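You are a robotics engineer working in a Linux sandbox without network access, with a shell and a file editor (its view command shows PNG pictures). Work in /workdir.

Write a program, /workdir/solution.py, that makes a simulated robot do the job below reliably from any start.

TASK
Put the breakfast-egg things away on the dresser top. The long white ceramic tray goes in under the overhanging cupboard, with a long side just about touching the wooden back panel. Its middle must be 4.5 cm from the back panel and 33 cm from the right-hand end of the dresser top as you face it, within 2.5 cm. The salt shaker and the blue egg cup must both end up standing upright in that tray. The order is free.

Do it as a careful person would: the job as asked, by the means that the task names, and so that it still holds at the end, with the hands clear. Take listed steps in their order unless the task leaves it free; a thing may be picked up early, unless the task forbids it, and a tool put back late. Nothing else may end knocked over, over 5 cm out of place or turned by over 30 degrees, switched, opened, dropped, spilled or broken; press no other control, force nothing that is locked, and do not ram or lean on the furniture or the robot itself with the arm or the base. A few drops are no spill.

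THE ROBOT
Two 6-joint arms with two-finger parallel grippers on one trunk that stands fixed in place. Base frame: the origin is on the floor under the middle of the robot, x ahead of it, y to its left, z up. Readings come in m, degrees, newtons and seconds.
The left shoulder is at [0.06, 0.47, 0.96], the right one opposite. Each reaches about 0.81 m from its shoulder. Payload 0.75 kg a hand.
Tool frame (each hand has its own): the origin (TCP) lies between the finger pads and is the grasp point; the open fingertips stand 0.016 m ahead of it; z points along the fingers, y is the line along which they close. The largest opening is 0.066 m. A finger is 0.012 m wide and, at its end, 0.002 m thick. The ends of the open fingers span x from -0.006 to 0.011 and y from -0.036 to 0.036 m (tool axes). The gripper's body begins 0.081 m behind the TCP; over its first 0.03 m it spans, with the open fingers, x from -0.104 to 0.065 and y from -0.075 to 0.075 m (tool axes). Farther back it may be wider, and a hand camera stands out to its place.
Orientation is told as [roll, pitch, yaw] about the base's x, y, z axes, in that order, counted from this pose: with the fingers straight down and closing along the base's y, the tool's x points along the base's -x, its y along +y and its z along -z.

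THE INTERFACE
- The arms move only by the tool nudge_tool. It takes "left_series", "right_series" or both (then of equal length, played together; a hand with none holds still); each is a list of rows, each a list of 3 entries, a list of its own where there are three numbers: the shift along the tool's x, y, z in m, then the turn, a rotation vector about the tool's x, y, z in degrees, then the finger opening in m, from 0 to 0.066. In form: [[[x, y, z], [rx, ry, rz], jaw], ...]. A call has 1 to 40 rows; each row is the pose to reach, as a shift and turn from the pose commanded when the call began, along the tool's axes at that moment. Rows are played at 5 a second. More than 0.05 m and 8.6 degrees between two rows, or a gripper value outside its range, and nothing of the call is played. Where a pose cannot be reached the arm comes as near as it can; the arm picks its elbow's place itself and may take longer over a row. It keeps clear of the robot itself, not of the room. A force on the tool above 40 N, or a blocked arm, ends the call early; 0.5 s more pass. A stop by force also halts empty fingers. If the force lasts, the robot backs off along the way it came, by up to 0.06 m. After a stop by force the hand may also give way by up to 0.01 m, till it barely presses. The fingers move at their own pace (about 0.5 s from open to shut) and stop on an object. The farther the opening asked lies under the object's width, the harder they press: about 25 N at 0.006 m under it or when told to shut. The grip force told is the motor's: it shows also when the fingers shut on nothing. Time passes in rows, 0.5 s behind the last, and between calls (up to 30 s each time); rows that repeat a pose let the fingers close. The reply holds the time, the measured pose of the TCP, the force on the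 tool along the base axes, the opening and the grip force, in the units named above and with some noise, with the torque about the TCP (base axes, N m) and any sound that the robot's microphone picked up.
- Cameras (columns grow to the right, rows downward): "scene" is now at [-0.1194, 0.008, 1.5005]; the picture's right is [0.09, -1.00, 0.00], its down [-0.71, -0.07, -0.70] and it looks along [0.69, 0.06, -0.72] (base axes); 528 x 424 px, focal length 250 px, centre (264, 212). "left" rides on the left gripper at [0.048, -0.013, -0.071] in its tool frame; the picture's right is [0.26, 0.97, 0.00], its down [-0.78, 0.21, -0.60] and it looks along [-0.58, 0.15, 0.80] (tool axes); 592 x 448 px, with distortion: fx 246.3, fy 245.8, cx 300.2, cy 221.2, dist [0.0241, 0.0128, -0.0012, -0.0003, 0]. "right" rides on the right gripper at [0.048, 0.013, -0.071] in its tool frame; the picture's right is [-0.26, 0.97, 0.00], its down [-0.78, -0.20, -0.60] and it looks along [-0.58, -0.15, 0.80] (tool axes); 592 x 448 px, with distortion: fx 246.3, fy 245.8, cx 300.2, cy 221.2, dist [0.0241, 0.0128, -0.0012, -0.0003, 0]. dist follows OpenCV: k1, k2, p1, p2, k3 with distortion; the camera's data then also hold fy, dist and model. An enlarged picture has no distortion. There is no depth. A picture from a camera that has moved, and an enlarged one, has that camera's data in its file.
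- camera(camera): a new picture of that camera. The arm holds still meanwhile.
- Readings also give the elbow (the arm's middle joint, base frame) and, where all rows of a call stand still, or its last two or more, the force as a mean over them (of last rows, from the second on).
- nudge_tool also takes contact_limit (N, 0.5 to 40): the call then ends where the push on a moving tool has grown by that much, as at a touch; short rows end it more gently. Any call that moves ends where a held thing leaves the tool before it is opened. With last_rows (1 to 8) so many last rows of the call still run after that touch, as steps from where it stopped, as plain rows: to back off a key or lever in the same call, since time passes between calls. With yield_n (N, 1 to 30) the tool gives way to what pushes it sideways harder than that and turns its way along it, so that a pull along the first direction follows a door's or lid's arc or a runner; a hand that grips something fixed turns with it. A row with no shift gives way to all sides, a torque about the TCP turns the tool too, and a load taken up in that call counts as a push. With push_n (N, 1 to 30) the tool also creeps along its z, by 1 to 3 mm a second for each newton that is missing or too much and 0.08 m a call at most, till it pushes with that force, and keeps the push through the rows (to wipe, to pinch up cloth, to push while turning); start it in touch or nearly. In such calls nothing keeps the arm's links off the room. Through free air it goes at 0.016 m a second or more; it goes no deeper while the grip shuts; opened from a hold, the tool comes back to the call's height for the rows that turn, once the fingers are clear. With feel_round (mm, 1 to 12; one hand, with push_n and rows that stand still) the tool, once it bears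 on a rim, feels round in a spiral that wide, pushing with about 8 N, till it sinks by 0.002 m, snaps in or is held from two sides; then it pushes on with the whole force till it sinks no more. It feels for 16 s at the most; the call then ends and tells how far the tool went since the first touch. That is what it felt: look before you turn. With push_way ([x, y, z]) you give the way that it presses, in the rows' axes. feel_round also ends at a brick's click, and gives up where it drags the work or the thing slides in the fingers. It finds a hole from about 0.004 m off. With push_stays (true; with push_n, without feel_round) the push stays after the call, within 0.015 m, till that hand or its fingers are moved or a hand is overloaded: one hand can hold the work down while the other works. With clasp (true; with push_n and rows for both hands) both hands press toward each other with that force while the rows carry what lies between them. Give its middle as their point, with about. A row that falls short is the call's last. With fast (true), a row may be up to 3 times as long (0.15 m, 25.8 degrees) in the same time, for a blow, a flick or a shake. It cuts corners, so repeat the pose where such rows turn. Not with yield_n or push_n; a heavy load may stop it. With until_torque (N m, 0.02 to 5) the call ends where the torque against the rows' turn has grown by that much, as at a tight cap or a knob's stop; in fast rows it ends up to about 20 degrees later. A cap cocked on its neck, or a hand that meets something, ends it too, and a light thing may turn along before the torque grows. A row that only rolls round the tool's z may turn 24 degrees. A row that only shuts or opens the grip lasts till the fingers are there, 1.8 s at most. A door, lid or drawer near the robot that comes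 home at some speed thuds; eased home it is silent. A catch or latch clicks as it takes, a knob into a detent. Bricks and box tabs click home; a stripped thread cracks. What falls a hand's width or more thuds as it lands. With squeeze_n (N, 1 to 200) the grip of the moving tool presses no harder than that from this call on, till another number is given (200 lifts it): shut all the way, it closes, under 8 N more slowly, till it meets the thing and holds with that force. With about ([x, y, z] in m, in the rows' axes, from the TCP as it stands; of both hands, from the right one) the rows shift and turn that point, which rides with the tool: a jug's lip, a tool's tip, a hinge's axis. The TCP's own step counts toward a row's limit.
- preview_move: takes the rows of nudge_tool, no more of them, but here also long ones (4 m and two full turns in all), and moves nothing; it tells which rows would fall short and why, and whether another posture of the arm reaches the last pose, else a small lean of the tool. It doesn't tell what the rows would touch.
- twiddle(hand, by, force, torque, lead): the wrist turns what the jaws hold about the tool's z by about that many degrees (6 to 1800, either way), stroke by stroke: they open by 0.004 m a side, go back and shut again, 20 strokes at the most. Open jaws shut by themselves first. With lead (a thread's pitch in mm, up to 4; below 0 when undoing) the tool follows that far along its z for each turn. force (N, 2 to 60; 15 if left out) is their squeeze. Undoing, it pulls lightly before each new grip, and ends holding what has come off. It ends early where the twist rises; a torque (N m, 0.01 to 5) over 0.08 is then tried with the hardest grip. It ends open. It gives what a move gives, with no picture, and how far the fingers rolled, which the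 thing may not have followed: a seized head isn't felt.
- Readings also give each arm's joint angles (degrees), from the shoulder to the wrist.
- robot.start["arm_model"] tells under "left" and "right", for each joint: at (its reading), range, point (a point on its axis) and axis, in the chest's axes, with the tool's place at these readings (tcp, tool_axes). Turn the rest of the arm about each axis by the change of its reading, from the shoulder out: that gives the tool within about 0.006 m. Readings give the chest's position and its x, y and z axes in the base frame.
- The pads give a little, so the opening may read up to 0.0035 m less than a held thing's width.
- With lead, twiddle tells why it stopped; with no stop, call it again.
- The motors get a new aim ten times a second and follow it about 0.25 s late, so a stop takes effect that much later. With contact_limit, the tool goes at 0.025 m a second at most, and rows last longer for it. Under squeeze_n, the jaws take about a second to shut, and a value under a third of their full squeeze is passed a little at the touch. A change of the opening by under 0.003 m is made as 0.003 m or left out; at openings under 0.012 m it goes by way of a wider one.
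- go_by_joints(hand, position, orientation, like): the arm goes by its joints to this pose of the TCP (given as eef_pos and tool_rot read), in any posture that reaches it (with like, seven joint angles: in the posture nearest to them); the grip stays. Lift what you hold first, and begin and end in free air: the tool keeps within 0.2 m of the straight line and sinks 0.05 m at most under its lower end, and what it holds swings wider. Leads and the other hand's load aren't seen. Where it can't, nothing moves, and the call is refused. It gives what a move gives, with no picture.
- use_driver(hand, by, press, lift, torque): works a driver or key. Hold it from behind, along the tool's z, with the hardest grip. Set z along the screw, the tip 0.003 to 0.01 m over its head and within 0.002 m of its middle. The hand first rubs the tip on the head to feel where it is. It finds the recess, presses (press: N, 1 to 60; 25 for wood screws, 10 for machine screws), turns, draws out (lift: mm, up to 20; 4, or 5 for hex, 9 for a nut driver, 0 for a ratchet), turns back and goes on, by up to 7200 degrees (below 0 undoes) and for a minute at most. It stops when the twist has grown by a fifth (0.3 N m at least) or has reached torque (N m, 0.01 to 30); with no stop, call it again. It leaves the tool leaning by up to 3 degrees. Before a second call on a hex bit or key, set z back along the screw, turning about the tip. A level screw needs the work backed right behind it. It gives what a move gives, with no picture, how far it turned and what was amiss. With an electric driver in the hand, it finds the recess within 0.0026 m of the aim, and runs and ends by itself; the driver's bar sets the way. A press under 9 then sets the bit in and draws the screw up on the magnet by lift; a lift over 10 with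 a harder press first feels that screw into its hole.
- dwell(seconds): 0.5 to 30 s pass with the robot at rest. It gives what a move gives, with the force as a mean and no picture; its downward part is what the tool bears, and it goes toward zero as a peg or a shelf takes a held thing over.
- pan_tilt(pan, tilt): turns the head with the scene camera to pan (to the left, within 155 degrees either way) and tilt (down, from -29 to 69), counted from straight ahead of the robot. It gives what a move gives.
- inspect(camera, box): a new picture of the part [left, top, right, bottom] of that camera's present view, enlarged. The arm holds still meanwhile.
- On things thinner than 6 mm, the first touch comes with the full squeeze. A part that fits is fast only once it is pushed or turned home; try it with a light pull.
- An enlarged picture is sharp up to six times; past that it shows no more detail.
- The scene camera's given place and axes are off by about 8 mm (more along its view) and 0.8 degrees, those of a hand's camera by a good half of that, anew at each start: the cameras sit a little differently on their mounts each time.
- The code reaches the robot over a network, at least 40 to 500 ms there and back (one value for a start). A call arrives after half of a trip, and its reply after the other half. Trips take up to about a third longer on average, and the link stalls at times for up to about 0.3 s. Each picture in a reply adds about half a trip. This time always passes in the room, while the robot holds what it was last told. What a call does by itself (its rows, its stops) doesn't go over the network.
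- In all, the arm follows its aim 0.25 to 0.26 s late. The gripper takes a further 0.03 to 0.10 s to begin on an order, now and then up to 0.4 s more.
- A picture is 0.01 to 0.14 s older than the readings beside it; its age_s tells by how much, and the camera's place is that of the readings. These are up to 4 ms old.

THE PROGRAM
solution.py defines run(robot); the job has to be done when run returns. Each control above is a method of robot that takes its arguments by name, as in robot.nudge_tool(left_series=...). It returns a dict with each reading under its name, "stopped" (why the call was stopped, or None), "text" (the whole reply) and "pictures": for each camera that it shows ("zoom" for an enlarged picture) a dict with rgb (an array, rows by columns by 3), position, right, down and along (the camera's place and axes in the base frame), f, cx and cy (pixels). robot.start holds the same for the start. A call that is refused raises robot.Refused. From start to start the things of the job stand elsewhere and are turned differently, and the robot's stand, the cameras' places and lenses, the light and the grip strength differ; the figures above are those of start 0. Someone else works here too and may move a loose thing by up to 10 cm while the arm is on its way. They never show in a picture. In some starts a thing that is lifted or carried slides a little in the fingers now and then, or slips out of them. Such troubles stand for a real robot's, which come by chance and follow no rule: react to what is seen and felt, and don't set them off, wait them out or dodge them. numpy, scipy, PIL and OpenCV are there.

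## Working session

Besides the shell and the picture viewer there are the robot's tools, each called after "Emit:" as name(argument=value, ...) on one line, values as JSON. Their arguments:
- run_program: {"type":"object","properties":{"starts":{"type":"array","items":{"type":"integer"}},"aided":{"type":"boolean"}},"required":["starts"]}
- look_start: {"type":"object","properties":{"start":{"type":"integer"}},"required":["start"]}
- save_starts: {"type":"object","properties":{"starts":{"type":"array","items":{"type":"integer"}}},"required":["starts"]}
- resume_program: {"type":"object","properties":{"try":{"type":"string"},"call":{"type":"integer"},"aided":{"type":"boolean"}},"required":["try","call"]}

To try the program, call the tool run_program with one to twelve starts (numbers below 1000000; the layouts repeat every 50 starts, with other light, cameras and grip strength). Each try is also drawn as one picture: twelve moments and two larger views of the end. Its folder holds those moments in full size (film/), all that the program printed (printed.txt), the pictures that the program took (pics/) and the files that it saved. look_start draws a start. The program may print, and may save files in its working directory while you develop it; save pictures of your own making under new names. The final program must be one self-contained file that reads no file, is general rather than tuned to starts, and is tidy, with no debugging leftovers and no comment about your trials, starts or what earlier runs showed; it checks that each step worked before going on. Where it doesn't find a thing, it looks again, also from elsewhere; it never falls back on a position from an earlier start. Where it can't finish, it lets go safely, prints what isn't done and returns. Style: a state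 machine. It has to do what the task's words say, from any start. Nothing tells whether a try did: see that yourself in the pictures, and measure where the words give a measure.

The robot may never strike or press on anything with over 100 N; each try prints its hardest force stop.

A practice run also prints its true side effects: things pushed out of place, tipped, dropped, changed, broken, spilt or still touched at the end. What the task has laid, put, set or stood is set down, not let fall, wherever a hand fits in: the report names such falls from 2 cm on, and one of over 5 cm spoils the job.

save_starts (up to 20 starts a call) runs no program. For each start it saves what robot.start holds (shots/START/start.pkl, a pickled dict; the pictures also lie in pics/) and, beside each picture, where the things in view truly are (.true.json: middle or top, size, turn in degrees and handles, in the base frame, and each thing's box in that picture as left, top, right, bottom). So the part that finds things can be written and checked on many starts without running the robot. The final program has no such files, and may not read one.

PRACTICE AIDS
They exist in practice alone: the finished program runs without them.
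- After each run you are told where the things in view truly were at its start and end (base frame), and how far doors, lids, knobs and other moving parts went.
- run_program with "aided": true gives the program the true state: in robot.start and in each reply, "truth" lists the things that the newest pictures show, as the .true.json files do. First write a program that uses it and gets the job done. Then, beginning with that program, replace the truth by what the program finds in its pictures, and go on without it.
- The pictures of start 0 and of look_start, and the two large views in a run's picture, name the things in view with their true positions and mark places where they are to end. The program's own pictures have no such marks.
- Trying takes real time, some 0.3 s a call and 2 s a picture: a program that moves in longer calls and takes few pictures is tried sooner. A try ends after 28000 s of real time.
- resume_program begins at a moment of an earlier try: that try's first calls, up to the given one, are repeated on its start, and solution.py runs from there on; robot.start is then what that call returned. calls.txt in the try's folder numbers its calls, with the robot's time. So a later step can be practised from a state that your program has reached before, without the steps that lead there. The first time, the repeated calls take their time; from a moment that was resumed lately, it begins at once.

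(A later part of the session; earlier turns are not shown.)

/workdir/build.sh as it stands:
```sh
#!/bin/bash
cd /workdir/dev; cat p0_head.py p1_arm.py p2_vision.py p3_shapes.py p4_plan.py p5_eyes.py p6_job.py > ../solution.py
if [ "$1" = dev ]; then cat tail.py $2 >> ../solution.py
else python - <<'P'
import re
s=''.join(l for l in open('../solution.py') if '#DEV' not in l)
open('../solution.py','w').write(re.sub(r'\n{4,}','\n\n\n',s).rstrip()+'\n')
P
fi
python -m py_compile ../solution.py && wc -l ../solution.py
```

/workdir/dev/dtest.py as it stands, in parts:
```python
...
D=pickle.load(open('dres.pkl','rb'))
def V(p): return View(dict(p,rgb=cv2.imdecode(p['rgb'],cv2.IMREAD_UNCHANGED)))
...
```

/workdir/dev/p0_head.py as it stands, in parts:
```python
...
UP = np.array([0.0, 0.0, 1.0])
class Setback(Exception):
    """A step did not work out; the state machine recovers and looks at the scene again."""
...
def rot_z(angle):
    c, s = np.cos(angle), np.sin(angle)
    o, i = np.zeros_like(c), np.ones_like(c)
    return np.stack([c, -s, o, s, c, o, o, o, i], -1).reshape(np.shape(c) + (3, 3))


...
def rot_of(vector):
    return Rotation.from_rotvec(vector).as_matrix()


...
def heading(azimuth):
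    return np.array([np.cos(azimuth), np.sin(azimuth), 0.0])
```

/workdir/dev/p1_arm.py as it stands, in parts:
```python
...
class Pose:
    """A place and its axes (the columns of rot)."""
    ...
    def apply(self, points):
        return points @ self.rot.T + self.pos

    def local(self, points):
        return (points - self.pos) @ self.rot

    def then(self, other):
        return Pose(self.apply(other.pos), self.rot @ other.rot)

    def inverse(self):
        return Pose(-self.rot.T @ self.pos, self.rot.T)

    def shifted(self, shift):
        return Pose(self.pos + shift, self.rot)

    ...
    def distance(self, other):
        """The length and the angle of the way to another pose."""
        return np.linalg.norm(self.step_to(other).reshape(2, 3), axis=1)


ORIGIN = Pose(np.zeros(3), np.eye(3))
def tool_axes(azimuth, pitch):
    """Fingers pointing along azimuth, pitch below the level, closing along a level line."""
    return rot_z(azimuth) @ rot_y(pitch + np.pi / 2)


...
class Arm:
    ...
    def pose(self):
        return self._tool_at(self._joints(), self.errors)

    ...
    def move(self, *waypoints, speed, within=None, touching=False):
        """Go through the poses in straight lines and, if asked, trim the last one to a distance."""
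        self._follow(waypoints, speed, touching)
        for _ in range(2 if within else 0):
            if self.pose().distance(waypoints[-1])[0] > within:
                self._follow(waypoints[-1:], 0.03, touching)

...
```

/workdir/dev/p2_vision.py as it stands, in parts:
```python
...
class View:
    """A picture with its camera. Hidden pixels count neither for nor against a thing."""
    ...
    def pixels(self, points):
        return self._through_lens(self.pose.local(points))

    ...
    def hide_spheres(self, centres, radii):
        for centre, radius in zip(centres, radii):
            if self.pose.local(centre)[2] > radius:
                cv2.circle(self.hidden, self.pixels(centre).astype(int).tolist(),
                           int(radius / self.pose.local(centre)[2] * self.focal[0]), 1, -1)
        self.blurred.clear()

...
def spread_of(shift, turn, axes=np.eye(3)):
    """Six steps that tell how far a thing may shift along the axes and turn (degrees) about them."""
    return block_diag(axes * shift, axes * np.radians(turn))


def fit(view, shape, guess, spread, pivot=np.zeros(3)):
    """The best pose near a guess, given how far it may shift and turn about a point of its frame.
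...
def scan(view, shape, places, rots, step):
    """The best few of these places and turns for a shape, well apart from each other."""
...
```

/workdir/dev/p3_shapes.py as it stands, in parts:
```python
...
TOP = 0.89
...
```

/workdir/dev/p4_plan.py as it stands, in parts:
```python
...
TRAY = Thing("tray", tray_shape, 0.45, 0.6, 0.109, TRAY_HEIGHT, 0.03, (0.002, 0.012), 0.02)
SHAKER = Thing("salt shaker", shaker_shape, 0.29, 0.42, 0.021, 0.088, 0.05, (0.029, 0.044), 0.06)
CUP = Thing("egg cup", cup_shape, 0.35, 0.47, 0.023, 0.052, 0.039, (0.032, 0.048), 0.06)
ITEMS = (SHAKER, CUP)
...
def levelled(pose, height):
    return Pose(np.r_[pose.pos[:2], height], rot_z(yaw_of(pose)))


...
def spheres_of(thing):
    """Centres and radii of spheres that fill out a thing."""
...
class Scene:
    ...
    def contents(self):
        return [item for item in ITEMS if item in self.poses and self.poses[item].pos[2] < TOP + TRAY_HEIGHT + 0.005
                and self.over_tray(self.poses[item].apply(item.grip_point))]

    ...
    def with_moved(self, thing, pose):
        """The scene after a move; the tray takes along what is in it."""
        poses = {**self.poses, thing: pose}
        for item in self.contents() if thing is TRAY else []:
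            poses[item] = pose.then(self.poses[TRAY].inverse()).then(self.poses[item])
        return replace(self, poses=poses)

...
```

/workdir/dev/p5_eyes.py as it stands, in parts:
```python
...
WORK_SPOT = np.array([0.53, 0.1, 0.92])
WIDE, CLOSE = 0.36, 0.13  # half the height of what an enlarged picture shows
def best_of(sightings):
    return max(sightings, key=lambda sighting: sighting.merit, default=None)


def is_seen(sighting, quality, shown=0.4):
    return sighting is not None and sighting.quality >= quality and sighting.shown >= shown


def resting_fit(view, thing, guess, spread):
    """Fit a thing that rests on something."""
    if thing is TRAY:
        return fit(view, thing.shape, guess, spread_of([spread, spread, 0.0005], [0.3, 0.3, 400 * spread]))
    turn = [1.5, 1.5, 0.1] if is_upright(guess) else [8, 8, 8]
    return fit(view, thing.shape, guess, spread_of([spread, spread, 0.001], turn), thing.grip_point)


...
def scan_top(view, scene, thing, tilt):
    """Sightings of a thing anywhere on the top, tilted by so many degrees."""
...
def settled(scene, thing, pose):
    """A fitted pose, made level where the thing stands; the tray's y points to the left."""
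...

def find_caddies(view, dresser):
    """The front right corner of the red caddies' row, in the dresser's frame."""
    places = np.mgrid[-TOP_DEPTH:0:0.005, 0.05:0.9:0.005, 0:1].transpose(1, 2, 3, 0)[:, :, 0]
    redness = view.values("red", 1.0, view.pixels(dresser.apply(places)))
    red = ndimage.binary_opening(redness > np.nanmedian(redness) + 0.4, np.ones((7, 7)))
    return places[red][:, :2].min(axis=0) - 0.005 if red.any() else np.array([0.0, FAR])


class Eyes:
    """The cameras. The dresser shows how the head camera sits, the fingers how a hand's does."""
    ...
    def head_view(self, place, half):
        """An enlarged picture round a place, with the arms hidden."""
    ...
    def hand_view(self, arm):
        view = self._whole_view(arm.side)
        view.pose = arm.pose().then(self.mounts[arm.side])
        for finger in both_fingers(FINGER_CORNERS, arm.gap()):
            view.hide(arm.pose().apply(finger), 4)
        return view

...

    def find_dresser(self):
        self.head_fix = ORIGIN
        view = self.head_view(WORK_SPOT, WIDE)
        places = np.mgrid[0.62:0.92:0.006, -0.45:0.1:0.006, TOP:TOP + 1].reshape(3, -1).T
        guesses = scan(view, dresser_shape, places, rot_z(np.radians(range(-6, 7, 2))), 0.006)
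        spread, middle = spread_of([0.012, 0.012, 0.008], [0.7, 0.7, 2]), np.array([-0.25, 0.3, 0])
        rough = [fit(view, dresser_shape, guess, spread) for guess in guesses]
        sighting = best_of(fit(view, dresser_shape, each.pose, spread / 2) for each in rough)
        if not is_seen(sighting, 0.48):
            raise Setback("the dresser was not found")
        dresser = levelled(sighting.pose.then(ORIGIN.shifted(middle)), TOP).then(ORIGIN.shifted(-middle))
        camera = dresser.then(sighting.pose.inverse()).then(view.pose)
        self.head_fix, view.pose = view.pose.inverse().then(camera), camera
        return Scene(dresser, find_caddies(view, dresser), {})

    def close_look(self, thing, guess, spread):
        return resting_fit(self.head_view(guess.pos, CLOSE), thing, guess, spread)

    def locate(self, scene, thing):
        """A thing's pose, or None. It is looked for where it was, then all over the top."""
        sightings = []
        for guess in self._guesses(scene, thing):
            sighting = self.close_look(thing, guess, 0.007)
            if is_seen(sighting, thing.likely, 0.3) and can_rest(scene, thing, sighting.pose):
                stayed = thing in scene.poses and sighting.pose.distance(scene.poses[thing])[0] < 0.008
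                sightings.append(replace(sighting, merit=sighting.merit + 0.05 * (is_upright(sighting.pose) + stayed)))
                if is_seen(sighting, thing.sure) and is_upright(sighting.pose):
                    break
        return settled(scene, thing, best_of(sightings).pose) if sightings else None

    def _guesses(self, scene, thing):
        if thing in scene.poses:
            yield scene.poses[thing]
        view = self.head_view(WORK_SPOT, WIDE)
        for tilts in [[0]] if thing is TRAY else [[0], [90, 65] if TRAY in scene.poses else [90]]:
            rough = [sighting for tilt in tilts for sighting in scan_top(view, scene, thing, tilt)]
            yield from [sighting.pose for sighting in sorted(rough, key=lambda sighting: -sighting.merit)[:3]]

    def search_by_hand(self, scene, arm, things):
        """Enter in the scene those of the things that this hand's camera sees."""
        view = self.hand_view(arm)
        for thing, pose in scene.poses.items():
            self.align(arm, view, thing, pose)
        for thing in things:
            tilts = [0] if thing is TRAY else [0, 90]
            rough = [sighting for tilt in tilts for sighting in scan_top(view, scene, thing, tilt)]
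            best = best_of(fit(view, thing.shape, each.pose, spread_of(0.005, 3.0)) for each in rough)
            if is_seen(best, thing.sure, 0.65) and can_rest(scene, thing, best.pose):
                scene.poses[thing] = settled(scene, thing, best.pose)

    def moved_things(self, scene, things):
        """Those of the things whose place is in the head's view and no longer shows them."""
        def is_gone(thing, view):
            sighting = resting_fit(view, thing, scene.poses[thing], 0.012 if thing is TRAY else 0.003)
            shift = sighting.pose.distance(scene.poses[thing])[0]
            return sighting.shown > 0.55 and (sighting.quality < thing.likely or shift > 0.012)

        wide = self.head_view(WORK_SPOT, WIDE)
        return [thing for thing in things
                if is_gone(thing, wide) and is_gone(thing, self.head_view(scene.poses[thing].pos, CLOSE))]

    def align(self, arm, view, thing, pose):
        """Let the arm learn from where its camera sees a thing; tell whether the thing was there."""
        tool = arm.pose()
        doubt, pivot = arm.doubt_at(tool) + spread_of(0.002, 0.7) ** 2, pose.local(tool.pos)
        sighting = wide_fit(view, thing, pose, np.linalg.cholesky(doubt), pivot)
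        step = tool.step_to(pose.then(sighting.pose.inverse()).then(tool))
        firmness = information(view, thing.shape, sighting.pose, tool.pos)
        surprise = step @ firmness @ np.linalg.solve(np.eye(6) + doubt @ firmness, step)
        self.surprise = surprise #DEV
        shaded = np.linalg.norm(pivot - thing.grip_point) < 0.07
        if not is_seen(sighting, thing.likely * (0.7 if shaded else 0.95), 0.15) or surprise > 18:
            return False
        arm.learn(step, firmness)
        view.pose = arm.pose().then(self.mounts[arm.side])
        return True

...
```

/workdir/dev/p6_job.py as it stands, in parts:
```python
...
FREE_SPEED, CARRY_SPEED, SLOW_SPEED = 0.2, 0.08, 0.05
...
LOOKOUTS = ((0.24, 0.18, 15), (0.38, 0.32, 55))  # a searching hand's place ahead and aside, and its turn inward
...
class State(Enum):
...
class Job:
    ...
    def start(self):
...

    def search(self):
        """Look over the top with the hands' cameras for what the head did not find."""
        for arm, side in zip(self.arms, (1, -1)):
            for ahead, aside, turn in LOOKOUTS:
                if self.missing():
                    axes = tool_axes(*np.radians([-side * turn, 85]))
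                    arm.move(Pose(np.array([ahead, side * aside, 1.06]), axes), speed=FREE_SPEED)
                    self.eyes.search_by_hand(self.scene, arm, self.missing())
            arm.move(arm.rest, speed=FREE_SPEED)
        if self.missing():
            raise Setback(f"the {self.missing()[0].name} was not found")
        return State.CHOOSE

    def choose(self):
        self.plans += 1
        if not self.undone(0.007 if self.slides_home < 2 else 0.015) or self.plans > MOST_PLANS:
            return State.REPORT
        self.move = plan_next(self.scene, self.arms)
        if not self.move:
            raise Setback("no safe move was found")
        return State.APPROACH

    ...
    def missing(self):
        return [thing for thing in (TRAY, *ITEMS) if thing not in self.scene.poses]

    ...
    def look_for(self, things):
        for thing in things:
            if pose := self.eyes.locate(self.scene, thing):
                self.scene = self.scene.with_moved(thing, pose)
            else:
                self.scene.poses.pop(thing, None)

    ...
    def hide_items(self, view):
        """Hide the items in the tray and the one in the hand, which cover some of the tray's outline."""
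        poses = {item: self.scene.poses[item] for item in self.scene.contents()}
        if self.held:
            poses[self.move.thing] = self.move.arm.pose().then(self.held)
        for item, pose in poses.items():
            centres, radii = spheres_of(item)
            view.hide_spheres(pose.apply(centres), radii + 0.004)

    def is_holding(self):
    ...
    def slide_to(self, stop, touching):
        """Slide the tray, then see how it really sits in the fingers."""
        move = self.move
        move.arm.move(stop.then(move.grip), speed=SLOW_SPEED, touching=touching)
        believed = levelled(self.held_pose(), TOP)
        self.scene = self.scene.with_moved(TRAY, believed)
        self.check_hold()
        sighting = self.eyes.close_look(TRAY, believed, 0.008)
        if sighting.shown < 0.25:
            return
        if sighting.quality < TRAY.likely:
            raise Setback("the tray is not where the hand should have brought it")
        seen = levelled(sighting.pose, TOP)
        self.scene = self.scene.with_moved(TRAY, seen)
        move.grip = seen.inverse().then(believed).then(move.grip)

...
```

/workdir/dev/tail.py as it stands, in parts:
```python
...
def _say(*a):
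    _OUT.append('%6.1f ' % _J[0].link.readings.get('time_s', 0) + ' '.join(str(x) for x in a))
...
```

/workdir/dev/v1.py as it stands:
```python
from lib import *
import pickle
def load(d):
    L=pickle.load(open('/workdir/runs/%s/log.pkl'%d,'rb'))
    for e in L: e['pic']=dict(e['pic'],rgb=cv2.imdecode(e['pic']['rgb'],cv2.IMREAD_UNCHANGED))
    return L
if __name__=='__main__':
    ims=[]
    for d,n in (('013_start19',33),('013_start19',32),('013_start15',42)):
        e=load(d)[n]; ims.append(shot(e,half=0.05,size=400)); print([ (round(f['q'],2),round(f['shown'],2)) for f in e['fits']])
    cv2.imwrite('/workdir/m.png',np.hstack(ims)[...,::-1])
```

```bash
cd /workdir/dev; python - <<'E'
def sub(f,a,b):
    s=open(f).read(); assert s.count(a)==1,(f,a,s.count(a)); open(f,'w').write(s.replace(a,b))
s=open('p5_eyes.py').read(); a=s.index('    def find_dresser'); b=s.index('    def close_look')
s=s[:a]+'''    def find_dresser(self):
        self.head_fix = ORIGIN
        view = self.head_view(WORK_SPOT, WIDE)
        sighting = fit_dresser(view, *self._spot_on_top(view))
        if not is_seen(sighting, 0.5):
            raise Setback("the dresser was not found")
        middle = np.array([-0.25, 0.3, 0])
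        dresser = levelled(sighting.pose.then(ORIGIN.shifted(middle)), TOP).then(ORIGIN.shifted(-middle))
        camera = dresser.then(sighting.pose.inverse()).then(view.pose)
        self.head_fix, view.pose = view.pose.inverse().then(camera), camera
        return Scene(dresser, find_caddies(view, dresser), {})

    def _spot_on_top(self, view):
        """A place on the top, and the doubt about its height: the tray's size tells how far away it is."""
        places = np.mgrid[0.3:0.8:0.012, -0.2:0.5:0.012, TOP:TOP + 1].reshape(3, -1).T
        for guess in scan(view, tray_shape, places, rot_z(np.radians(range(-90, 90, 10))), 0.012):
            close = self.head_view(guess.pos, CLOSE)
            spread = spread_of([0.007, 0.007, 0.02], 0.0, close.pose.rot) + spread_of(0.0, [0.7, 0.7, 4])
            tray = fit(close, tray_shape, fit(close, tray_shape, guess, spread).pose, spread / 3)
            if is_seen(tray, TRAY.sure, 0.9):
                return tray.pose.pos, 0.001
        return np.r_[WORK_SPOT[:2], TOP], 0.008

'''+s[b:]
a=s.index('def find_caddies')
s=s[:a]+'''def fit_dresser(view, spot, doubt):
    """Fit the dresser with its top through a spot. The wood's grain offers false edges, hence many guesses."""
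    spread = spread_of([0.012, 0.012, doubt], [0.7, 0.7, 2])

    def fitted(guess):
        rough = fit(view, dresser_shape, guess, spread, guess.local(spot)).pose
        return fit(view, dresser_shape, rough, spread / 2, rough.local(spot))

    places = np.mgrid[0.62:0.92:0.006, -0.45:0.1:0.006, 0:1].reshape(3, -1).T + spot * UP
    best = best_of(map(fitted, scan(view, dresser_shape, places, rot_z(np.radians(range(-6, 7, 2))), 0.006)))
    shifts = np.outer([-0.035, -0.02, -0.01, 0.01, 0.02, 0.035], heading(0.0))
    return best and best_of([best, *(fitted(levelled(best.pose, spot[2]).shifted(shift)) for shift in shifts)])


'''+s[a:]
open('p5_eyes.py','w').write(s)
E
cat > dtest3.py <<'E'
exec(open('dtest.py').read().split("if __name__")[0])
import time
rng=np.random.default_rng(int(sys.argv[1]))
for d in D[int(sys.argv[1])::2]:
    o=[]; t0=time.time()
    for k in range(4):
        E=Pose(rng.normal(size=3)*[.005,.005,.008]*(k>0),rot_of(rng.normal(size=3)*np.radians(.55)*(k>0)))
        def hv(self,place,half):
            v=V(d['wide'] if half==WIDE else d['close']['tray_shape']); v.pose=v.pose.then(E).then(self.head_fix); return v
        Eyes.head_view=hv; ey=Eyes(None,[]); got=[]
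        _fd=globals().setdefault('_fd0',fit_dresser)
        def fit_dresser(v,s,dd): r=_fd(v,s,dd); got.append((r.quality,dd)); return r
        try: sc=ey.find_dresser()
        except Setback: o.append('FAIL q%.2f'%got[0][0]); continue
        oo,cad,P=d['lay']; r=resting_fit(ey.head_view(None,CLOSE),TRAY,Pose(sc.dresser.apply(P[0][0]-oo),sc.dresser.rot),0.007)
        o.append('q%.2f%s %4.1f %4.1f t%2.0f'%(got[0][0],'!'*(got[0][1]>.002),*(1000*(sc.dresser.local(r.pose.pos)-(P[0][0]-oo))[:2]),100*r.quality))
    print('%2d'%d['n'],' | '.join(o),'%.1fs'%((time.time()-t0)/4),flush=True)
E
export OMP_NUM_THREADS=1; python dtest3.py 0 >/tmp/d0 & python dtest3.py 1 >/tmp/d1; wait; sort -n /tmp/d0 /tmp/d1
```

```text
Traceback (most recent call last):
  File "/workdir/dev/dtest3.py", line 16, in <module>
    o.append('q%.2f%s %4.1f %4.1f t%2.0f'%(got[0][0],'!'*(got[0][1]>.002),*(1000*(sc.dresser.local(r.pose.pos)-(P[0][0]-oo))[:2]),100*r.quality))
                                           ~~~^^^
IndexError: list index out of range
Traceback (most recent call last):
  File "/workdir/dev/dtest3.py", line 16, in <module>
    o.append('q%.2f%s %4.1f %4.1f t%2.0f'%(got[0][0],'!'*(got[0][1]>.002),*(1000*(sc.dresser.local(r.pose.pos)-(P[0][0]-oo))[:2]),100*r.quality))
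                                           ~~~^^^
IndexError: list index out of range
```

```bash
cd /workdir/dev; sed -i 's/^import time/import time,lib/; s/^        try: sc=ey.find_dresser()/        lib.fit_dresser=fit_dresser\n        try: sc=ey.find_dresser()/' dtest3.py; export OMP_NUM_THREADS=1; python dtest3.py 0 >/tmp/d0 & python dtest3.py 1 >/tmp/d1; wait; sort -n /tmp/d0 /tmp/d1
```

```text
 0 q0.64  1.8  2.2 t85 | q0.64  1.7  2.1 t85 | q0.64  1.6  2.1 t85 | q0.64  1.6  2.2 t85 1.6s
 1 q0.64 -0.1  0.8 t86 | q0.64 -0.1  0.8 t86 | q0.64 -0.2  0.8 t86 | q0.64 -0.2  0.6 t86 1.6s
 2 q0.68 -0.9 -0.2 t85 | q0.68 -0.9 -0.4 t85 | q0.68 -1.0 -0.1 t85 | q0.68 -0.9 -0.3 t85 1.8s
 3 q0.68 -0.2 -0.3 t85 | q0.67 -0.2 -0.4 t85 | q0.67 -0.2  0.1 t85 | q0.68 -0.2  0.0 t85 1.8s
 4 q0.63  0.4  0.8 t84 | q0.63  0.4  0.9 t84 | q0.63  0.4  0.6 t84 | q0.63  0.4 -1.2 t84 1.7s
 5 q0.69 -1.6  0.3 t78 | q0.69 -1.6  0.4 t78 | q0.69 -1.3  0.5 t78 | q0.69 -1.3  0.6 t78 1.7s
 6 q0.68 -0.4  0.9 t85 | q0.68 -0.3  0.9 t85 | q0.68 -0.4  0.6 t85 | q0.68 -0.3  0.9 t85 1.7s
 7 q0.68 -0.2 -0.2 t85 | q0.68 -0.0  0.8 t85 | q0.68 -0.2  0.1 t85 | q0.68 -0.2 -0.5 t85 1.6s
 8 q0.66 -1.0  1.7 t84 | q0.66 -0.8  1.5 t84 | q0.66 -1.1  2.0 t84 | q0.67 -1.1  2.0 t84 1.6s
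 9 q0.68 -0.4  0.5 t83 | q0.68 -0.5  0.6 t83 | q0.68 -0.5  0.2 t83 | q0.68 -0.4  0.4 t83 1.8s
10 q0.67 -0.6 -0.0 t84 | q0.67 -0.6 -0.2 t84 | q0.67 -0.8 -0.2 t84 | q0.67 -0.5  0.3 t84 1.7s
11 q0.67 -0.3 -0.2 t85 | q0.67 -0.2 -0.1 t85 | q0.67 -0.3 -0.1 t85 | q0.67 -0.3 -0.1 t85 1.7s
12 q0.68 -0.0  0.4 t85 | q0.68  0.0  0.8 t85 | q0.68  0.0  0.5 t85 | q0.68 -0.0 -0.1 t85 1.7s
13 q0.67 -0.1 -0.1 t84 | q0.67 -0.1 -0.6 t84 | q0.67 -0.0 -0.1 t84 | q0.67 -0.1  0.0 t84 1.7s
14 q0.63  0.1  0.1 t86 | q0.63  0.1 -0.3 t86 | q0.63  0.1 -0.1 t86 | q0.63  0.0 -0.2 t86 1.7s
15 q0.68 -1.7  0.2 t84 | q0.68 -1.7  0.3 t84 | q0.68 -1.4  0.2 t84 | q0.68 -1.3  0.4 t84 1.7s
16 q0.69 -1.2 -0.2 t85 | q0.69 -1.1  0.1 t85 | q0.69 -1.1 -0.1 t85 | q0.69 -1.1 -0.0 t85 1.7s
17 q0.62  1.1  0.5 t84 | q0.62  1.1  0.1 t84 | q0.62  1.2  0.2 t84 | q0.62  1.2 -0.1 t84 1.8s
18 q0.68 -0.3  0.1 t84 | q0.68 -0.4  0.1 t84 | q0.68 -0.5  0.5 t84 | q0.68 -0.3  0.8 t84 1.8s
19 q0.69 -1.4 -0.3 t84 | q0.69 -1.4 -0.2 t84 | q0.69 -1.4 -0.4 t84 | q0.69 -1.3 -0.3 t84 1.7s
50 q0.64  1.7  1.6 t84 | q0.63  2.1  1.6 t84 | q0.64  1.8  1.7 t84 | q0.64  1.8  1.6 t84 1.7s
51 q0.62 -0.0 -0.1 t85 | q0.62 -0.0 -0.3 t85 | q0.62 -0.0 -0.3 t85 | q0.62 -0.0 -0.5 t85 1.7s
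52 q0.67 -0.9  0.5 t85 | q0.67 -0.9  0.4 t85 | q0.67 -0.8  0.7 t85 | q0.67 -0.8  0.4 t85 1.7s
53 q0.68 -0.2  0.1 t85 | q0.68 -0.2 -0.1 t85 | q0.67 -0.2  0.0 t85 | q0.68 -0.2  0.1 t85 1.7s
54 q0.63  0.3  1.4 t85 | q0.63  0.2  1.4 t85 | q0.63  0.2  1.6 t85 | q0.63  0.3  1.7 t85 1.7s
55 q0.69 -1.7  0.4 t78 | q0.69 -1.8 -0.0 t78 | q0.69 -1.8  0.4 t78 | q0.69 -1.8  0.0 t78 1.7s
56 q0.66 -0.3  0.6 t83 | q0.66 -0.1  1.5 t83 | q0.66 -0.2  1.8 t83 | q0.66 -0.3  0.9 t83 1.7s
57 q0.67  0.3  1.3 t85 | q0.67  0.3  1.5 t85 | q0.67  0.4  1.7 t85 | q0.67  0.3  1.3 t85 1.7s
58 q0.67 -1.4 -0.5 t84 | q0.67 -1.1 -0.2 t84 | q0.67 -1.4 -0.4 t84 | q0.67 -1.4 -0.4 t84 1.7s
59 q0.67 -0.1  0.7 t82 | q0.67  0.0  0.8 t82 | q0.67 -0.1  0.7 t82 | q0.67  0.1  0.5 t82 1.7s
60 q0.68 -0.4  0.4 t84 | q0.68 -0.4  0.3 t84 | q0.68 -0.5 -0.5 t84 | q0.68 -0.4  0.2 t84 1.7s
61 q0.67 -0.4 -0.0 t85 | q0.67 -0.3  0.0 t85 | q0.67 -0.5 -1.6 t85 | q0.67 -0.3  0.0 t85 1.7s
62 q0.67 -0.2 -1.0 t84 | q0.67 -0.2 -1.2 t84 | q0.67 -0.2 -0.7 t84 | q0.67 -0.2 -0.9 t84 1.7s
63 q0.68 -0.1  0.1 t85 | q0.68 -0.1  0.0 t85 | q0.68 -0.1  0.1 t85 | q0.68 -0.1  0.1 t85 1.7s
64 q0.62  0.5  0.1 t86 | q0.62  0.4  0.2 t86 | q0.62  0.4  0.3 t86 | q0.62  0.4  0.4 t86 1.8s
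66 q0.67 -1.0 -0.3 t85 | q0.67 -1.1 -0.1 t85 | q0.67 -1.0 -0.2 t85 | q0.67 -1.1 -0.8 t85 1.7s
```

```bash
cd /workdir/dev; python - <<'E'
def sub(f,a,b):
    s=open(f).read(); assert s.count(a)==1,(f,a,s.count(a)); open(f,'w').write(s.replace(a,b))
f='p5_eyes.py'
sub(f,'''def resting_fit(''','''def hide_item(view, item, pose, margin):
    centres, radii = spheres_of(item)
    view.hide_spheres(pose.apply(centres), radii + margin)


def without_others(view, scene, thing):
    """The view with the other items hidden: they may cover the thing, or pass for a part of it."""
    for item in ITEMS:
        if item is not thing and item in scene.poses:
            hide_item(view, item, scene.poses[item], -0.001)
    return view


def resting_fit(''')
sub(f,'''    def close_look(self, thing, guess, spread):
        return resting_fit(self.head_view(guess.pos, CLOSE), thing, guess, spread)
''','''    def close_look(self, scene, thing, guess, spread):
        return resting_fit(without_others(self.head_view(guess.pos, CLOSE), scene, thing), thing, guess, spread)
''')
sub(f,"sighting = self.close_look(thing, guess, 0.007)","sighting = self.close_look(scene, thing, guess, 0.007)")
sub(f,'''        view = self.head_view(WORK_SPOT, WIDE)
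        for tilts in''','''        view = without_others(self.head_view(WORK_SPOT, WIDE), scene, thing)
        for tilts in''')
s=open(f).read(); a=s.index('    def moved_things'); b=s.index('    def align')
s=s[:a]+'''    def moved_things(self, scene, things):
        """Those of the things whose place is in the head's view and no longer shows them."""
        def is_gone(sighting):
            shift = sighting.pose.distance(pose)[0]
            return sighting.shown > 0.55 and (sighting.quality < thing.likely or shift > 0.012)

        wide, moved = self.head_view(WORK_SPOT, WIDE), []
        for thing in things:
            pose, spread = scene.poses[thing], 0.012 if thing is TRAY else 0.003
            if is_gone(resting_fit(wide, thing, pose, spread)) and is_gone(self.close_look(scene, thing, pose, spread)):
                moved.append(thing)
        return moved

'''+s[b:]
open(f,'w').write(s)
f='p6_job.py'
sub(f,"self.eyes.close_look(TRAY, believed, 0.008)","self.eyes.close_look(self.scene, TRAY, believed, 0.008)")
sub(f,'''        poses = {item: self.scene.poses[item] for item in self.scene.contents()}
        if self.held:
            poses[self.move.thing] = self.move.arm.pose().then(self.held)
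        for item, pose in poses.items():
            centres, radii = spheres_of(item)
            view.hide_spheres(pose.apply(centres), radii + 0.004)
''','''        poses = {item: self.scene.poses[item] for item in self.scene.contents()}
        if self.held:
            poses[self.move.thing] = self.move.arm.pose().then(self.held)
        for item, pose in poses.items():
            hide_item(view, item, pose, 0.004)
''')
E
cat > occ.py <<'E'
from v1 import *
import lib
LAY=pickle.load(open('layouts.pkl','rb'))
for d in ('023_start54','023_start58','023_start61','023_start63','023_start66'):
    L=load(d); T=open('/workdir/runs/%s/dev.txt'%d).read(); import re
    k=int(re.search(r'FORGET.*?#(\d+)',T,re.S).group(1))-1; S=[]
    while L[k]['tag']=='survey': S.append(L[k]); k+=1
    tr=S[0]['truth']; o=LAY[int(d[-2:])%50][0]
    w=[e for e in L if e['fits'] and e['fits'][0]['shape']=='dresser_shape'][0]; c0=[e for e in L if e['tag']=='survey' and e['box'][3]-e['box'][1]<120][0]
    ey=Eyes(None,[])
    def hv(self,place,half):
        es=[e for e in cur if (e['box'][3]-e['box'][1]>150)==(half==WIDE)]; vs=[View(e['pic']) for e in es]
        for v in vs: v.pose=v.pose.then(self.head_fix)
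        return min(vs,key=lambda v:np.linalg.norm(v.pixels(place)-[264,212]))
    Eyes.head_view=hv; cur=[w,c0]; sc=ey.find_dresser(); cur=S
    cl=Eyes.__dict__.get('_cl') or Eyes.close_look; Eyes._cl=cl; qs=[]
    def c2(self,*a): s=cl(self,*a); qs.append('%.2f/%.2f'%(s.quality,s.shown)); return s
    Eyes.close_look=c2; out=[]
    for t in (TRAY,SHAKER,CUP,SHAKER,TRAY):
        qs.clear(); p=ey.locate(sc,t)
        if p: sc=sc.with_moved(t,p)
        e=1000*(sc.dresser.local(p.apply(t.height/2*UP))-(np.array(tr[{'tray':'boiled potato dish'}.get(t.name,t.name)]['centre'])-o)) if p else None
        out.append('%s %s %s'%(t.name[:3],None if e is None else e[:2].round(),' '.join(qs)))
    print(d[-2:],' | '.join(out),[t.name for t in ey.moved_things(sc,sc.poses)])
E
python occ.py
```

```text
54 tra [-0.  1.] 0.85/1.00 | sal [-2.  1.] 0.51/1.00 | egg [-1.  1.] 0.73/0.39 0.18/0.89 0.24/0.29 0.71/0.34 0.35/0.93 0.71/0.30 | sal [-2.  1.] 0.53/0.76 | tra [-0.  1.] 0.85/1.00 []
58 tra [-2. -1.] 0.84/1.00 | sal [-1. -0.] 0.48/1.00 | egg [-0.  1.] 0.71/0.59 | sal [-1. -0.] 0.48/0.97 | tra [-2. -1.] 0.84/1.00 []
61 tra [-1. -0.] 0.85/1.00 | sal [-2.  0.] 0.49/1.00 | egg [ 0. -0.] 0.75/0.38 0.26/0.90 0.14/1.00 0.33/0.75 0.30/0.70 0.20/1.00 | sal [-2.  0.] 0.49/0.79 | tra [-1. -0.] 0.85/1.00 []
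63 tra [-0. -0.] 0.85/1.00 | sal [-2.  0.] 0.52/1.00 | egg [ 0. -0.] 0.74/0.31 0.18/1.00 0.23/0.92 0.27/0.90 0.11/1.00 0.21/0.81 | sal [-2.  0.] 0.53/0.75 | tra [-0. -0.] 0.85/1.00 []
66 tra [-2. -0.] 0.85/1.00 | sal [-1. -0.] 0.36/1.00 0.27/1.00 0.25/1.00 0.23/1.00 0.30/1.00 0.21/1.00 | egg [-2. -0.] 0.68/0.89 | sal [-1. -0.] 0.39/0.91 0.39/0.91 0.20/1.00 0.41/0.20 0.23/1.00 0.24/0.90 0.12/1.00 | tra [-1. -0.] 0.85/1.00 []
```

```bash
cd /workdir/dev; python - <<'E'
def sub(f,a,b):
    s=open(f).read(); assert s.count(a)==1,(f,a,s.count(a)); open(f,'w').write(s.replace(a,b))
f='p5_eyes.py'
sub(f,"if is_seen(sighting, thing.likely, 0.3) and can_rest","if is_seen(sighting, thing.likely, 0.2) and can_rest")
s=open(f).read(); a=s.index('    def _guesses'); b=s.index('    def moved_things')
s=s[:a]+'''    def _guesses(self, scene, thing):
        looks = [(WORK_SPOT, WIDE)]
        if thing in scene.poses:
            yield scene.poses[thing]
            looks.append((scene.poses[thing].pos, CLOSE))
        for place, half in looks:
            view = without_others(self.head_view(place, half), scene, thing)
            for tilts in [[0]] if thing is TRAY else [[0], [90, 65] if TRAY in scene.poses else [90]]:
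                rough = [sighting for tilt in tilts for sighting in scan_top(view, scene, thing, tilt)]
                yield from [sighting.pose for sighting in sorted(rough, key=lambda sighting: -sighting.merit)[:3]]

    def search_by_hand(self, scene, arm, things):
        """Enter in the scene about where this hand's camera sees the things."""
        view = self.hand_view(arm)
        for thing in things:
            tilts = [0] if thing is TRAY else [0, 90]
            rough = [sighting for tilt in tilts for sighting in scan_top(view, scene, thing, tilt)]
            best = best_of(fit(view, thing.shape, each.pose, spread_of(0.005, 3.0)) for each in rough)
            if is_seen(best, thing.likely):
                scene.poses[thing] = settled(scene, thing, best.pose)

'''+s[b:]
open(f,'w').write(s)
f='p6_job.py'
s=open(f).read(); a=s.index('    def search(self)'); b=s.index('    def choose')
s=s[:a]+'''    def search(self):
        """Look for what is missing with the hands' cameras; the head then looks closely where they saw it."""
        for (ahead, aside, turn), (arm, side) in itertools.product(LOOKOUTS, zip(self.arms, (1, -1))):
            axes = tool_axes(*np.radians([-side * turn, 85]))
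            arm.move(Pose(np.array([ahead, side * aside, 1.08]), axes), speed=FREE_SPEED)
            self.eyes.search_by_hand(self.scene, arm, self.missing())
            arm.move(arm.rest, speed=FREE_SPEED)
            self.look_for([TRAY, *ITEMS])
            if not self.missing():
                return State.CHOOSE
        raise Setback(f"the {self.missing()[0].name} was not found")

'''+s[b:]
open(f,'w').write(s)
E
cat > patch3.py <<'E'
_g0 = Eyes._guesses
_blind = {}
_hv0 = Eyes.head_view
def _guesses(self, scene, thing):
    want = [SHAKER, CUP, TRAY][int(1e4 * self.link.robot.start['left_eef_pos'][1]) % 3]
    if thing is not want:
        yield from _g0(self, scene, thing)
    elif thing in scene.poses:
        global WORK_SPOT
        yield scene.poses[thing]
        view = without_others(self.head_view(scene.poses[thing].pos, CLOSE), scene, thing)
        yield from [s.pose for s in sorted(scan_top(view, scene, thing, 0), key=lambda s: -s.merit)]
    else:
        _say('BLIND', thing.name)
Eyes._guesses = _guesses
E
python occ.py; cd ..; ./build.sh dev patch3.py
```

```text
54 tra [-0.  1.] 0.85/1.00 | sal [-2.  1.] 0.51/1.00 | egg [-1.  1.] 0.73/0.39 0.18/0.89 0.24/0.29 0.71/0.34 0.35/0.93 0.71/0.30 | sal [-2.  1.] 0.53/0.76 | tra [-0.  1.] 0.85/1.00 []
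58 tra [-2. -1.] 0.84/1.00 | sal [-1. -0.] 0.48/1.00 | egg [-0.  1.] 0.71/0.59 | sal [-1. -0.] 0.48/0.97 | tra [-2. -1.] 0.84/1.00 []
61 tra [-1. -0.] 0.85/1.00 | sal [-2.  0.] 0.49/1.00 | egg [ 0. -0.] 0.75/0.38 0.26/0.90 0.14/1.00 0.33/0.75 0.30/0.70 0.20/1.00 | sal [-2.  0.] 0.49/0.79 | tra [-1. -0.] 0.85/1.00 []
63 tra [-0. -0.] 0.85/1.00 | sal [-2.  0.] 0.52/1.00 | egg [ 0. -0.] 0.74/0.31 0.18/1.00 0.23/0.92 0.27/0.90 0.11/1.00 0.21/0.81 | sal [-2.  0.] 0.53/0.75 | tra [-0. -0.] 0.85/1.00 []
66 tra [-2. -0.] 0.85/1.00 | sal [-1. -0.] 0.36/1.00 0.27/1.00 0.25/1.00 0.23/1.00 0.30/1.00 0.21/1.00 | egg [-2. -0.] 0.68/0.89 | sal [24. -2.] 0.39/0.91 0.39/0.91 0.20/1.00 0.41/0.20 0.23/1.00 0.24/0.90 0.12/1.00 0.39/0.91 0.29/0.71 0.39/0.91 0.46/1.00 0.63/0.54 0.30/1.00 | tra [-1. -0.] 0.85/1.00 []
1708 ../solution.py
```

Emit:
run_program(starts=[60,61,64,65], aided=true)

```text
start 60: the program ran to its end; ended at 272 s after 152 calls; force stops 0; side effects: none; picture: runs/024_start60/film.png
truly, at the start (base frame, m): boiled potato dish middle [0.444, 0.181, 0.902], turned 0.0 degrees; dresser top top [0.536, 0.4, 0.89], turned -90.0 degrees; salt shaker middle [0.399, -0.155, 0.934], turned 25.0 degrees; egg cup middle [0.539, -0.143, 0.916], turned -27.0 degrees; right dresser drawer middle [0.476, 0.1, 0.774], slid to 0.0 (shut 0.0, open 0.272); wine glass middle [0.601, 0.242, 1.334], turned -104.0 degrees; wine glass middle [0.601, 0.133, 1.334], turned -103.0 degrees; tea caddy lid middle [0.647, 0.371, 0.995], turned to -0.0 degrees (shut 0.0, open 100.0); wine glass middle [0.602, -0.068, 1.334], turned -81.0 degrees; wine glass middle [0.598, 0.34, 1.334], turned -95.0 degrees; wine glass middle [0.598, 0.032, 1.334], turned -77.0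 degrees; tea caddy middle [0.65, 0.371, 0.94], turned -90.0 degrees
truly, at the end (base frame, m): boiled potato dish middle [0.723, 0.107, 0.902], turned 0.0 degrees; dresser top top [0.536, 0.4, 0.89], turned -90.0 degrees; salt shaker middle [0.723, 0.133, 0.939], turned 65.0 degrees; egg cup middle [0.724, 0.054, 0.921], turned 35.0 degrees; pasta caddy lid middle [0.647, 0.521, 1.015], turned to -0.0 degrees (shut 0.0, open 100.0); green coffee cup middle [0.591, 0.56, 1.292], turned -91.0 degrees; pasta caddy middle [0.65, 0.521, 0.95], turned -90.0 degrees; left dresser drawer middle [0.476, 0.7, 0.774], slid to 0.0 (shut 0.0, open 0.272); tea caddy lid middle [0.647, 0.371, 0.995], turned to -0.0 degrees (shut 0.0, open 100.0); sugar caddy lid middle [0.647, 0.671, 0.995], turned to -0.0 degrees (shut 0.0, open 100.0); tea caddy middle [0.65, 0.371, 0.94], turned -90.0 degrees; sugar caddy middle [0.65, 0.671, 0.94], turned -90.0 degrees; saucer middle [0.634, 0.699, 1.274], turned -93.0 degrees; saucer middle [0.634, 0.699, 1.281], turned -93.0 degrees; green coffee cup middle [0.669, 0.562, 1.292], turned -94.0 degrees; wine glass middle [0.598, 0.34, 1.334], turned -95.0 degrees
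truly, parts that move: right dresser drawer slides from 0 (shut) to 272 (open) mm: 0 at the start, 0 to 0 on the way, 0 at the end; tea caddy lid turns from 0 (shut) to 100 (open) degrees: -0 at the start, -0 to -0 on the way, -0 at the end; pasta caddy lid turns from 0 (shut) to 100 (open) degrees: -0 at the start, -0 to -0 on the way, -0 at the end; left dresser drawer slides from 0 (shut) to 272 (open) mm: 0 at the start, 0 to 0 on the way, 0 at the end; sugar caddy lid turns from 0 (shut) to 100 (open) degrees: -0 at the start, -0 to -0 on the way, -0 at the end
APPROACH: the hand does not see the egg cup where it was
The tray is in its place, with the salt shaker and the egg cup standing in it.

start 61: the program ran to its end; ended at 260 s after 184 calls; force stops 0; side effects: none; picture: runs/024_start61/film.png
truly, at the start (base frame, m): boiled potato dish middle [0.395, 0.189, 0.902], turned 0.0 degrees; dresser top top [0.536, 0.4, 0.89], turned -90.0 degrees; salt shaker middle [0.437, -0.012, 0.934], turned -60.0 degrees; egg cup middle [0.425, -0.131, 0.916], turned 61.0 degrees; tea caddy lid middle [0.592, 0.43, 0.995], turned to -0.0 degrees (shut 0.0, open 100.0); tea caddy middle [0.595, 0.43, 0.94], turned -90.0 degrees; right dresser drawer middle [0.476, 0.1, 0.774], slid to 0.0 (shut 0.0, open 0.272); pasta caddy lid middle [0.592, 0.58, 1.015], turned to -0.0 degrees (shut 0.0, open 100.0)
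truly, at the end (base frame, m): boiled potato dish middle [0.723, 0.109, 0.902], turned 0.0 degrees; dresser top top [0.536, 0.4, 0.89], turned -90.0 degrees; salt shaker middle [0.724, 0.051, 0.939], turned -52.0 degrees; egg cup middle [0.724, 0.133, 0.921], turned 73.0 degrees; pasta caddy lid middle [0.592, 0.58, 1.015], turned to -0.0 degrees (shut 0.0, open 100.0); tea caddy lid middle [0.592, 0.43, 0.995], turned to -0.0 degrees (shut 0.0, open 100.0); pasta caddy middle [0.595, 0.58, 0.95], turned -90.0 degrees; tea caddy middle [0.595, 0.43, 0.94], turned -90.0 degrees; green coffee cup middle [0.592, 0.56, 1.292], turned -91.0 degrees; sugar caddy lid middle [0.593, 0.73, 0.995], turned to -0.0 degrees (shut 0.0, open 100.0); left dresser drawer middle [0.476, 0.7, 0.774], slid to 0.0 (shut 0.0, open 0.272); sugar caddy middle [0.595, 0.73, 0.94], turned -90.0 degrees
truly, parts that move: tea caddy lid turns from 0 (shut) to 100 (open) degrees: -0 at the start, -0 to -0 on the way, -0 at the end; right dresser drawer slides from 0 (shut) to 272 (open) mm: 0 at the start, 0 to 0 on the way, 0 at the end; pasta caddy lid turns from 0 (shut) to 100 (open) degrees: -0 at the start, -0 to -0 on the way, -0 at the end; sugar caddy lid turns from 0 (shut) to 100 (open) degrees: -0 at the start, -0 to -0 on the way, -0 at the end; left dresser drawer slides from 0 (shut) to 272 (open) mm: 0 at the start, 0 to 0 on the way, 0 at the end
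The salt shaker has slid in the fingers.
The salt shaker has slid in the fingers.
The tray is in its place, with the salt shaker and the egg cup standing in it.

start 64: the program ran to its end; ended at 151 s after 118 calls; force stops 0; side effects: none; picture: runs/024_start64/film.png
truly, at the start (base frame, m): boiled potato dish middle [0.376, 0.132, 0.902], turned 0.0 degrees; dresser top top [0.536, 0.5, 0.89], turned -90.0 degrees; salt shaker middle [0.365, -0.048, 0.934], turned -173.0 degrees; egg cup middle [0.531, 0.076, 0.916], turned 129.0 degrees; right dresser drawer middle [0.476, 0.2, 0.774], slid to 0.0 (shut 0.0, open 0.272); wine glass middle [0.598, 0.132, 1.334], turned -77.0 degrees; wine glass middle [0.601, 0.232, 1.334], turned -103.0 degrees; wine glass middle [0.602, 0.032, 1.334], turned -81.0 degrees; wine glass middle [0.601, 0.342, 1.334], turned -104.0 degrees
truly, at the end (base frame, m): boiled potato dish middle [0.723, 0.206, 0.902], turned 0.0 degrees; dresser top top [0.536, 0.5, 0.89], turned -90.0 degrees; salt shaker middle [0.724, 0.152, 0.939], turned -168.0 degrees; egg cup middle [0.725, 0.23, 0.921], turned 155.0 degrees; tea caddy lid middle [0.647, 0.488, 0.995], turned to -0.0 degrees (shut 0.0, open 100.0); pasta caddy lid middle [0.647, 0.638, 1.015], turned to -0.0 degrees (shut 0.0, open 100.0); green coffee cup middle [0.592, 0.66, 1.292], turned -91.0 degrees; tea caddy middle [0.65, 0.488, 0.94], turned -90.0 degrees; pasta caddy middle [0.65, 0.638, 0.95], turned -90.0 degrees; wine glass middle [0.598, 0.44, 1.334], turned -95.0 degrees
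truly, parts that move: right dresser drawer slides from 0 (shut) to 272 (open) mm: 0 at the start, 0 to 0 on the way, 0 at the end; tea caddy lid turns from 0 (shut) to 100 (open) degrees: -0 at the start, -0 to -0 on the way, -0 at the end; pasta caddy lid turns from 0 (shut) to 100 (open) degrees: -0 at the start, -0 to -0 on the way, -0 at the end
The tray is in its place, with the salt shaker and the egg cup standing in it.

start 65: the program ran to its end; ended at 373 s after 164 calls; force stops 0; side effects: none; picture: runs/024_start65/film.png
truly, at the start (base frame, m): boiled potato dish middle [0.61, 0.17, 0.902], turned 0.0 degrees; dresser top top [0.536, 0.45, 0.89], turned -90.0 degrees; salt shaker middle [0.461, -0.071, 0.934], turned 2.0 degrees; egg cup middle [0.575, -0.101, 0.916], turned 173.0 degrees; right dresser drawer middle [0.476, 0.15, 0.774], slid to 0.0 (shut 0.0, open 0.272); wine glass middle [0.601, 0.182, 1.334], turned -103.0 degrees; wine glass middle [0.598, 0.082, 1.334], turned -77.0 degrees; wine glass middle [0.601, 0.292, 1.334], turned -104.0 degrees; wine glass middle [0.602, -0.018, 1.334], turned -81.0 degrees; wine glass middle [0.598, 0.39, 1.334], turned -95.0 degrees
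truly, at the end (base frame, m): boiled potato dish middle [0.722, 0.159, 0.902], turned 1.0 degrees; dresser top top [0.536, 0.45, 0.89], turned -90.0 degrees; salt shaker middle [0.724, 0.185, 0.939], turned 30.0 degrees; egg cup middle [0.726, 0.104, 0.921], turned -144.0 degrees; green coffee cup middle [0.592, 0.61, 1.292], turned -91.0 degrees; tea caddy lid middle [0.689, 0.48, 0.995], turned to -0.0 degrees (shut 0.0, open 100.0); left dresser drawer middle [0.476, 0.75, 0.774], slid to 0.0 (shut 0.0, open 0.272); wine glass middle [0.598, 0.39, 1.334], turned -95.0 degrees; pasta caddy lid middle [0.689, 0.63, 1.015], turned to -0.0 degrees (shut 0.0, open 100.0); tea caddy middle [0.692, 0.48, 0.94], turned -90.0 degrees
truly, parts that move: right dresser drawer slides from 0 (shut) to 272 (open) mm: 0 at the start, 0 to 0 on the way, 0 at the end; left dresser drawer slides from 0 (shut) to 272 (open) mm: 0 at the start, 0 to 0 on the way, 0 at the end; tea caddy lid turns from 0 (shut) to 100 (open) degrees: -0 at the start, -0 to -0 on the way, -0 at the end; pasta caddy lid turns from 0 (shut) to 100 (open) degrees: -0 at the start, -0 to -0 on the way, -0 at the end
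APPROACH: the hand does not see the tray where it was
The tray is in its place, with the salt shaker and the egg cup standing in it.
```

```bash
cd /workdir; ls; wc -l dev/p*.py; cat build.sh; python res.py 024
```

```text
__pycache__
build.sh
dev
geo0.py
m.png
m0.png
m1.png
m2.png
mont.py
old3
old4
pics
res.py
runs
shots
solution.py
start0
t.py
truthlist.py
   49 dev/p0_head.py
  222 dev/p1_arm.py
  200 dev/p2_vision.py
   96 dev/p3_shapes.py
  427 dev/p4_plan.py
  260 dev/p5_eyes.py
  355 dev/p6_job.py
   12 dev/patch1.py
   17 dev/patch2.py
   15 dev/patch3.py
   16 dev/patch5.py
 1669 total
#!/bin/bash
cd /workdir/dev; cat p0_head.py p1_arm.py p2_vision.py p3_shapes.py p4_plan.py p5_eyes.py p6_job.py > ../solution.py
if [ "$1" = dev ]; then cat tail.py $2 >> ../solution.py
else python - <<'P'
import re
s=''.join(l for l in open('../solution.py') if '#DEV' not in l)
open('../solution.py','w').write(re.sub(r'\n{4,}','\n\n\n',s).rstrip()+'\n')
P
fi
python -m py_compile ../solution.py && wc -l ../solution.py
start60 SEARCH sal/l34 egg/r34 REJECTED SETBACK egg/r34 tra/l40 | q t0.70 s0.37 c0.21 h0.30 cal0.57 chi5 F29 | tray(-46.6,329.1,0.5) egg(3,-52) sal(-0,25) 270.4
start61 SEARCH sal/l58 REROUTE sal/l58 REROUTE sal/l61 tra/l45 tra/l45 egg/l34 tra/l40 | q t0.57 s0.44 c0.51 h0.27 cal0.53 chi1 F27 | tray(-45.0,331.6,0.3) sal(-1,-58) egg(2,24) 248.5
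start64 SEARCH egg/l58 sal/r50 tra/l45 | q t0.76 s0.43 c0.58 h0.40 cal0.61 chi1 F29 | tray(-46.8,330.9,0.1) sal(-1,-55) egg(3,24) 150.3
start65 SEARCH tra/l45 CONFIRM tra/l45 sal/r34 egg/r34 tra/l40 REJECTED SETBACK tra/l52 | q t0.34 s0.40 c0.32 h0.33 cal0.57 chi8 F36 | tray(-45.8,332.5,0.8) sal(1,26) egg(5,-55) 370.7
```

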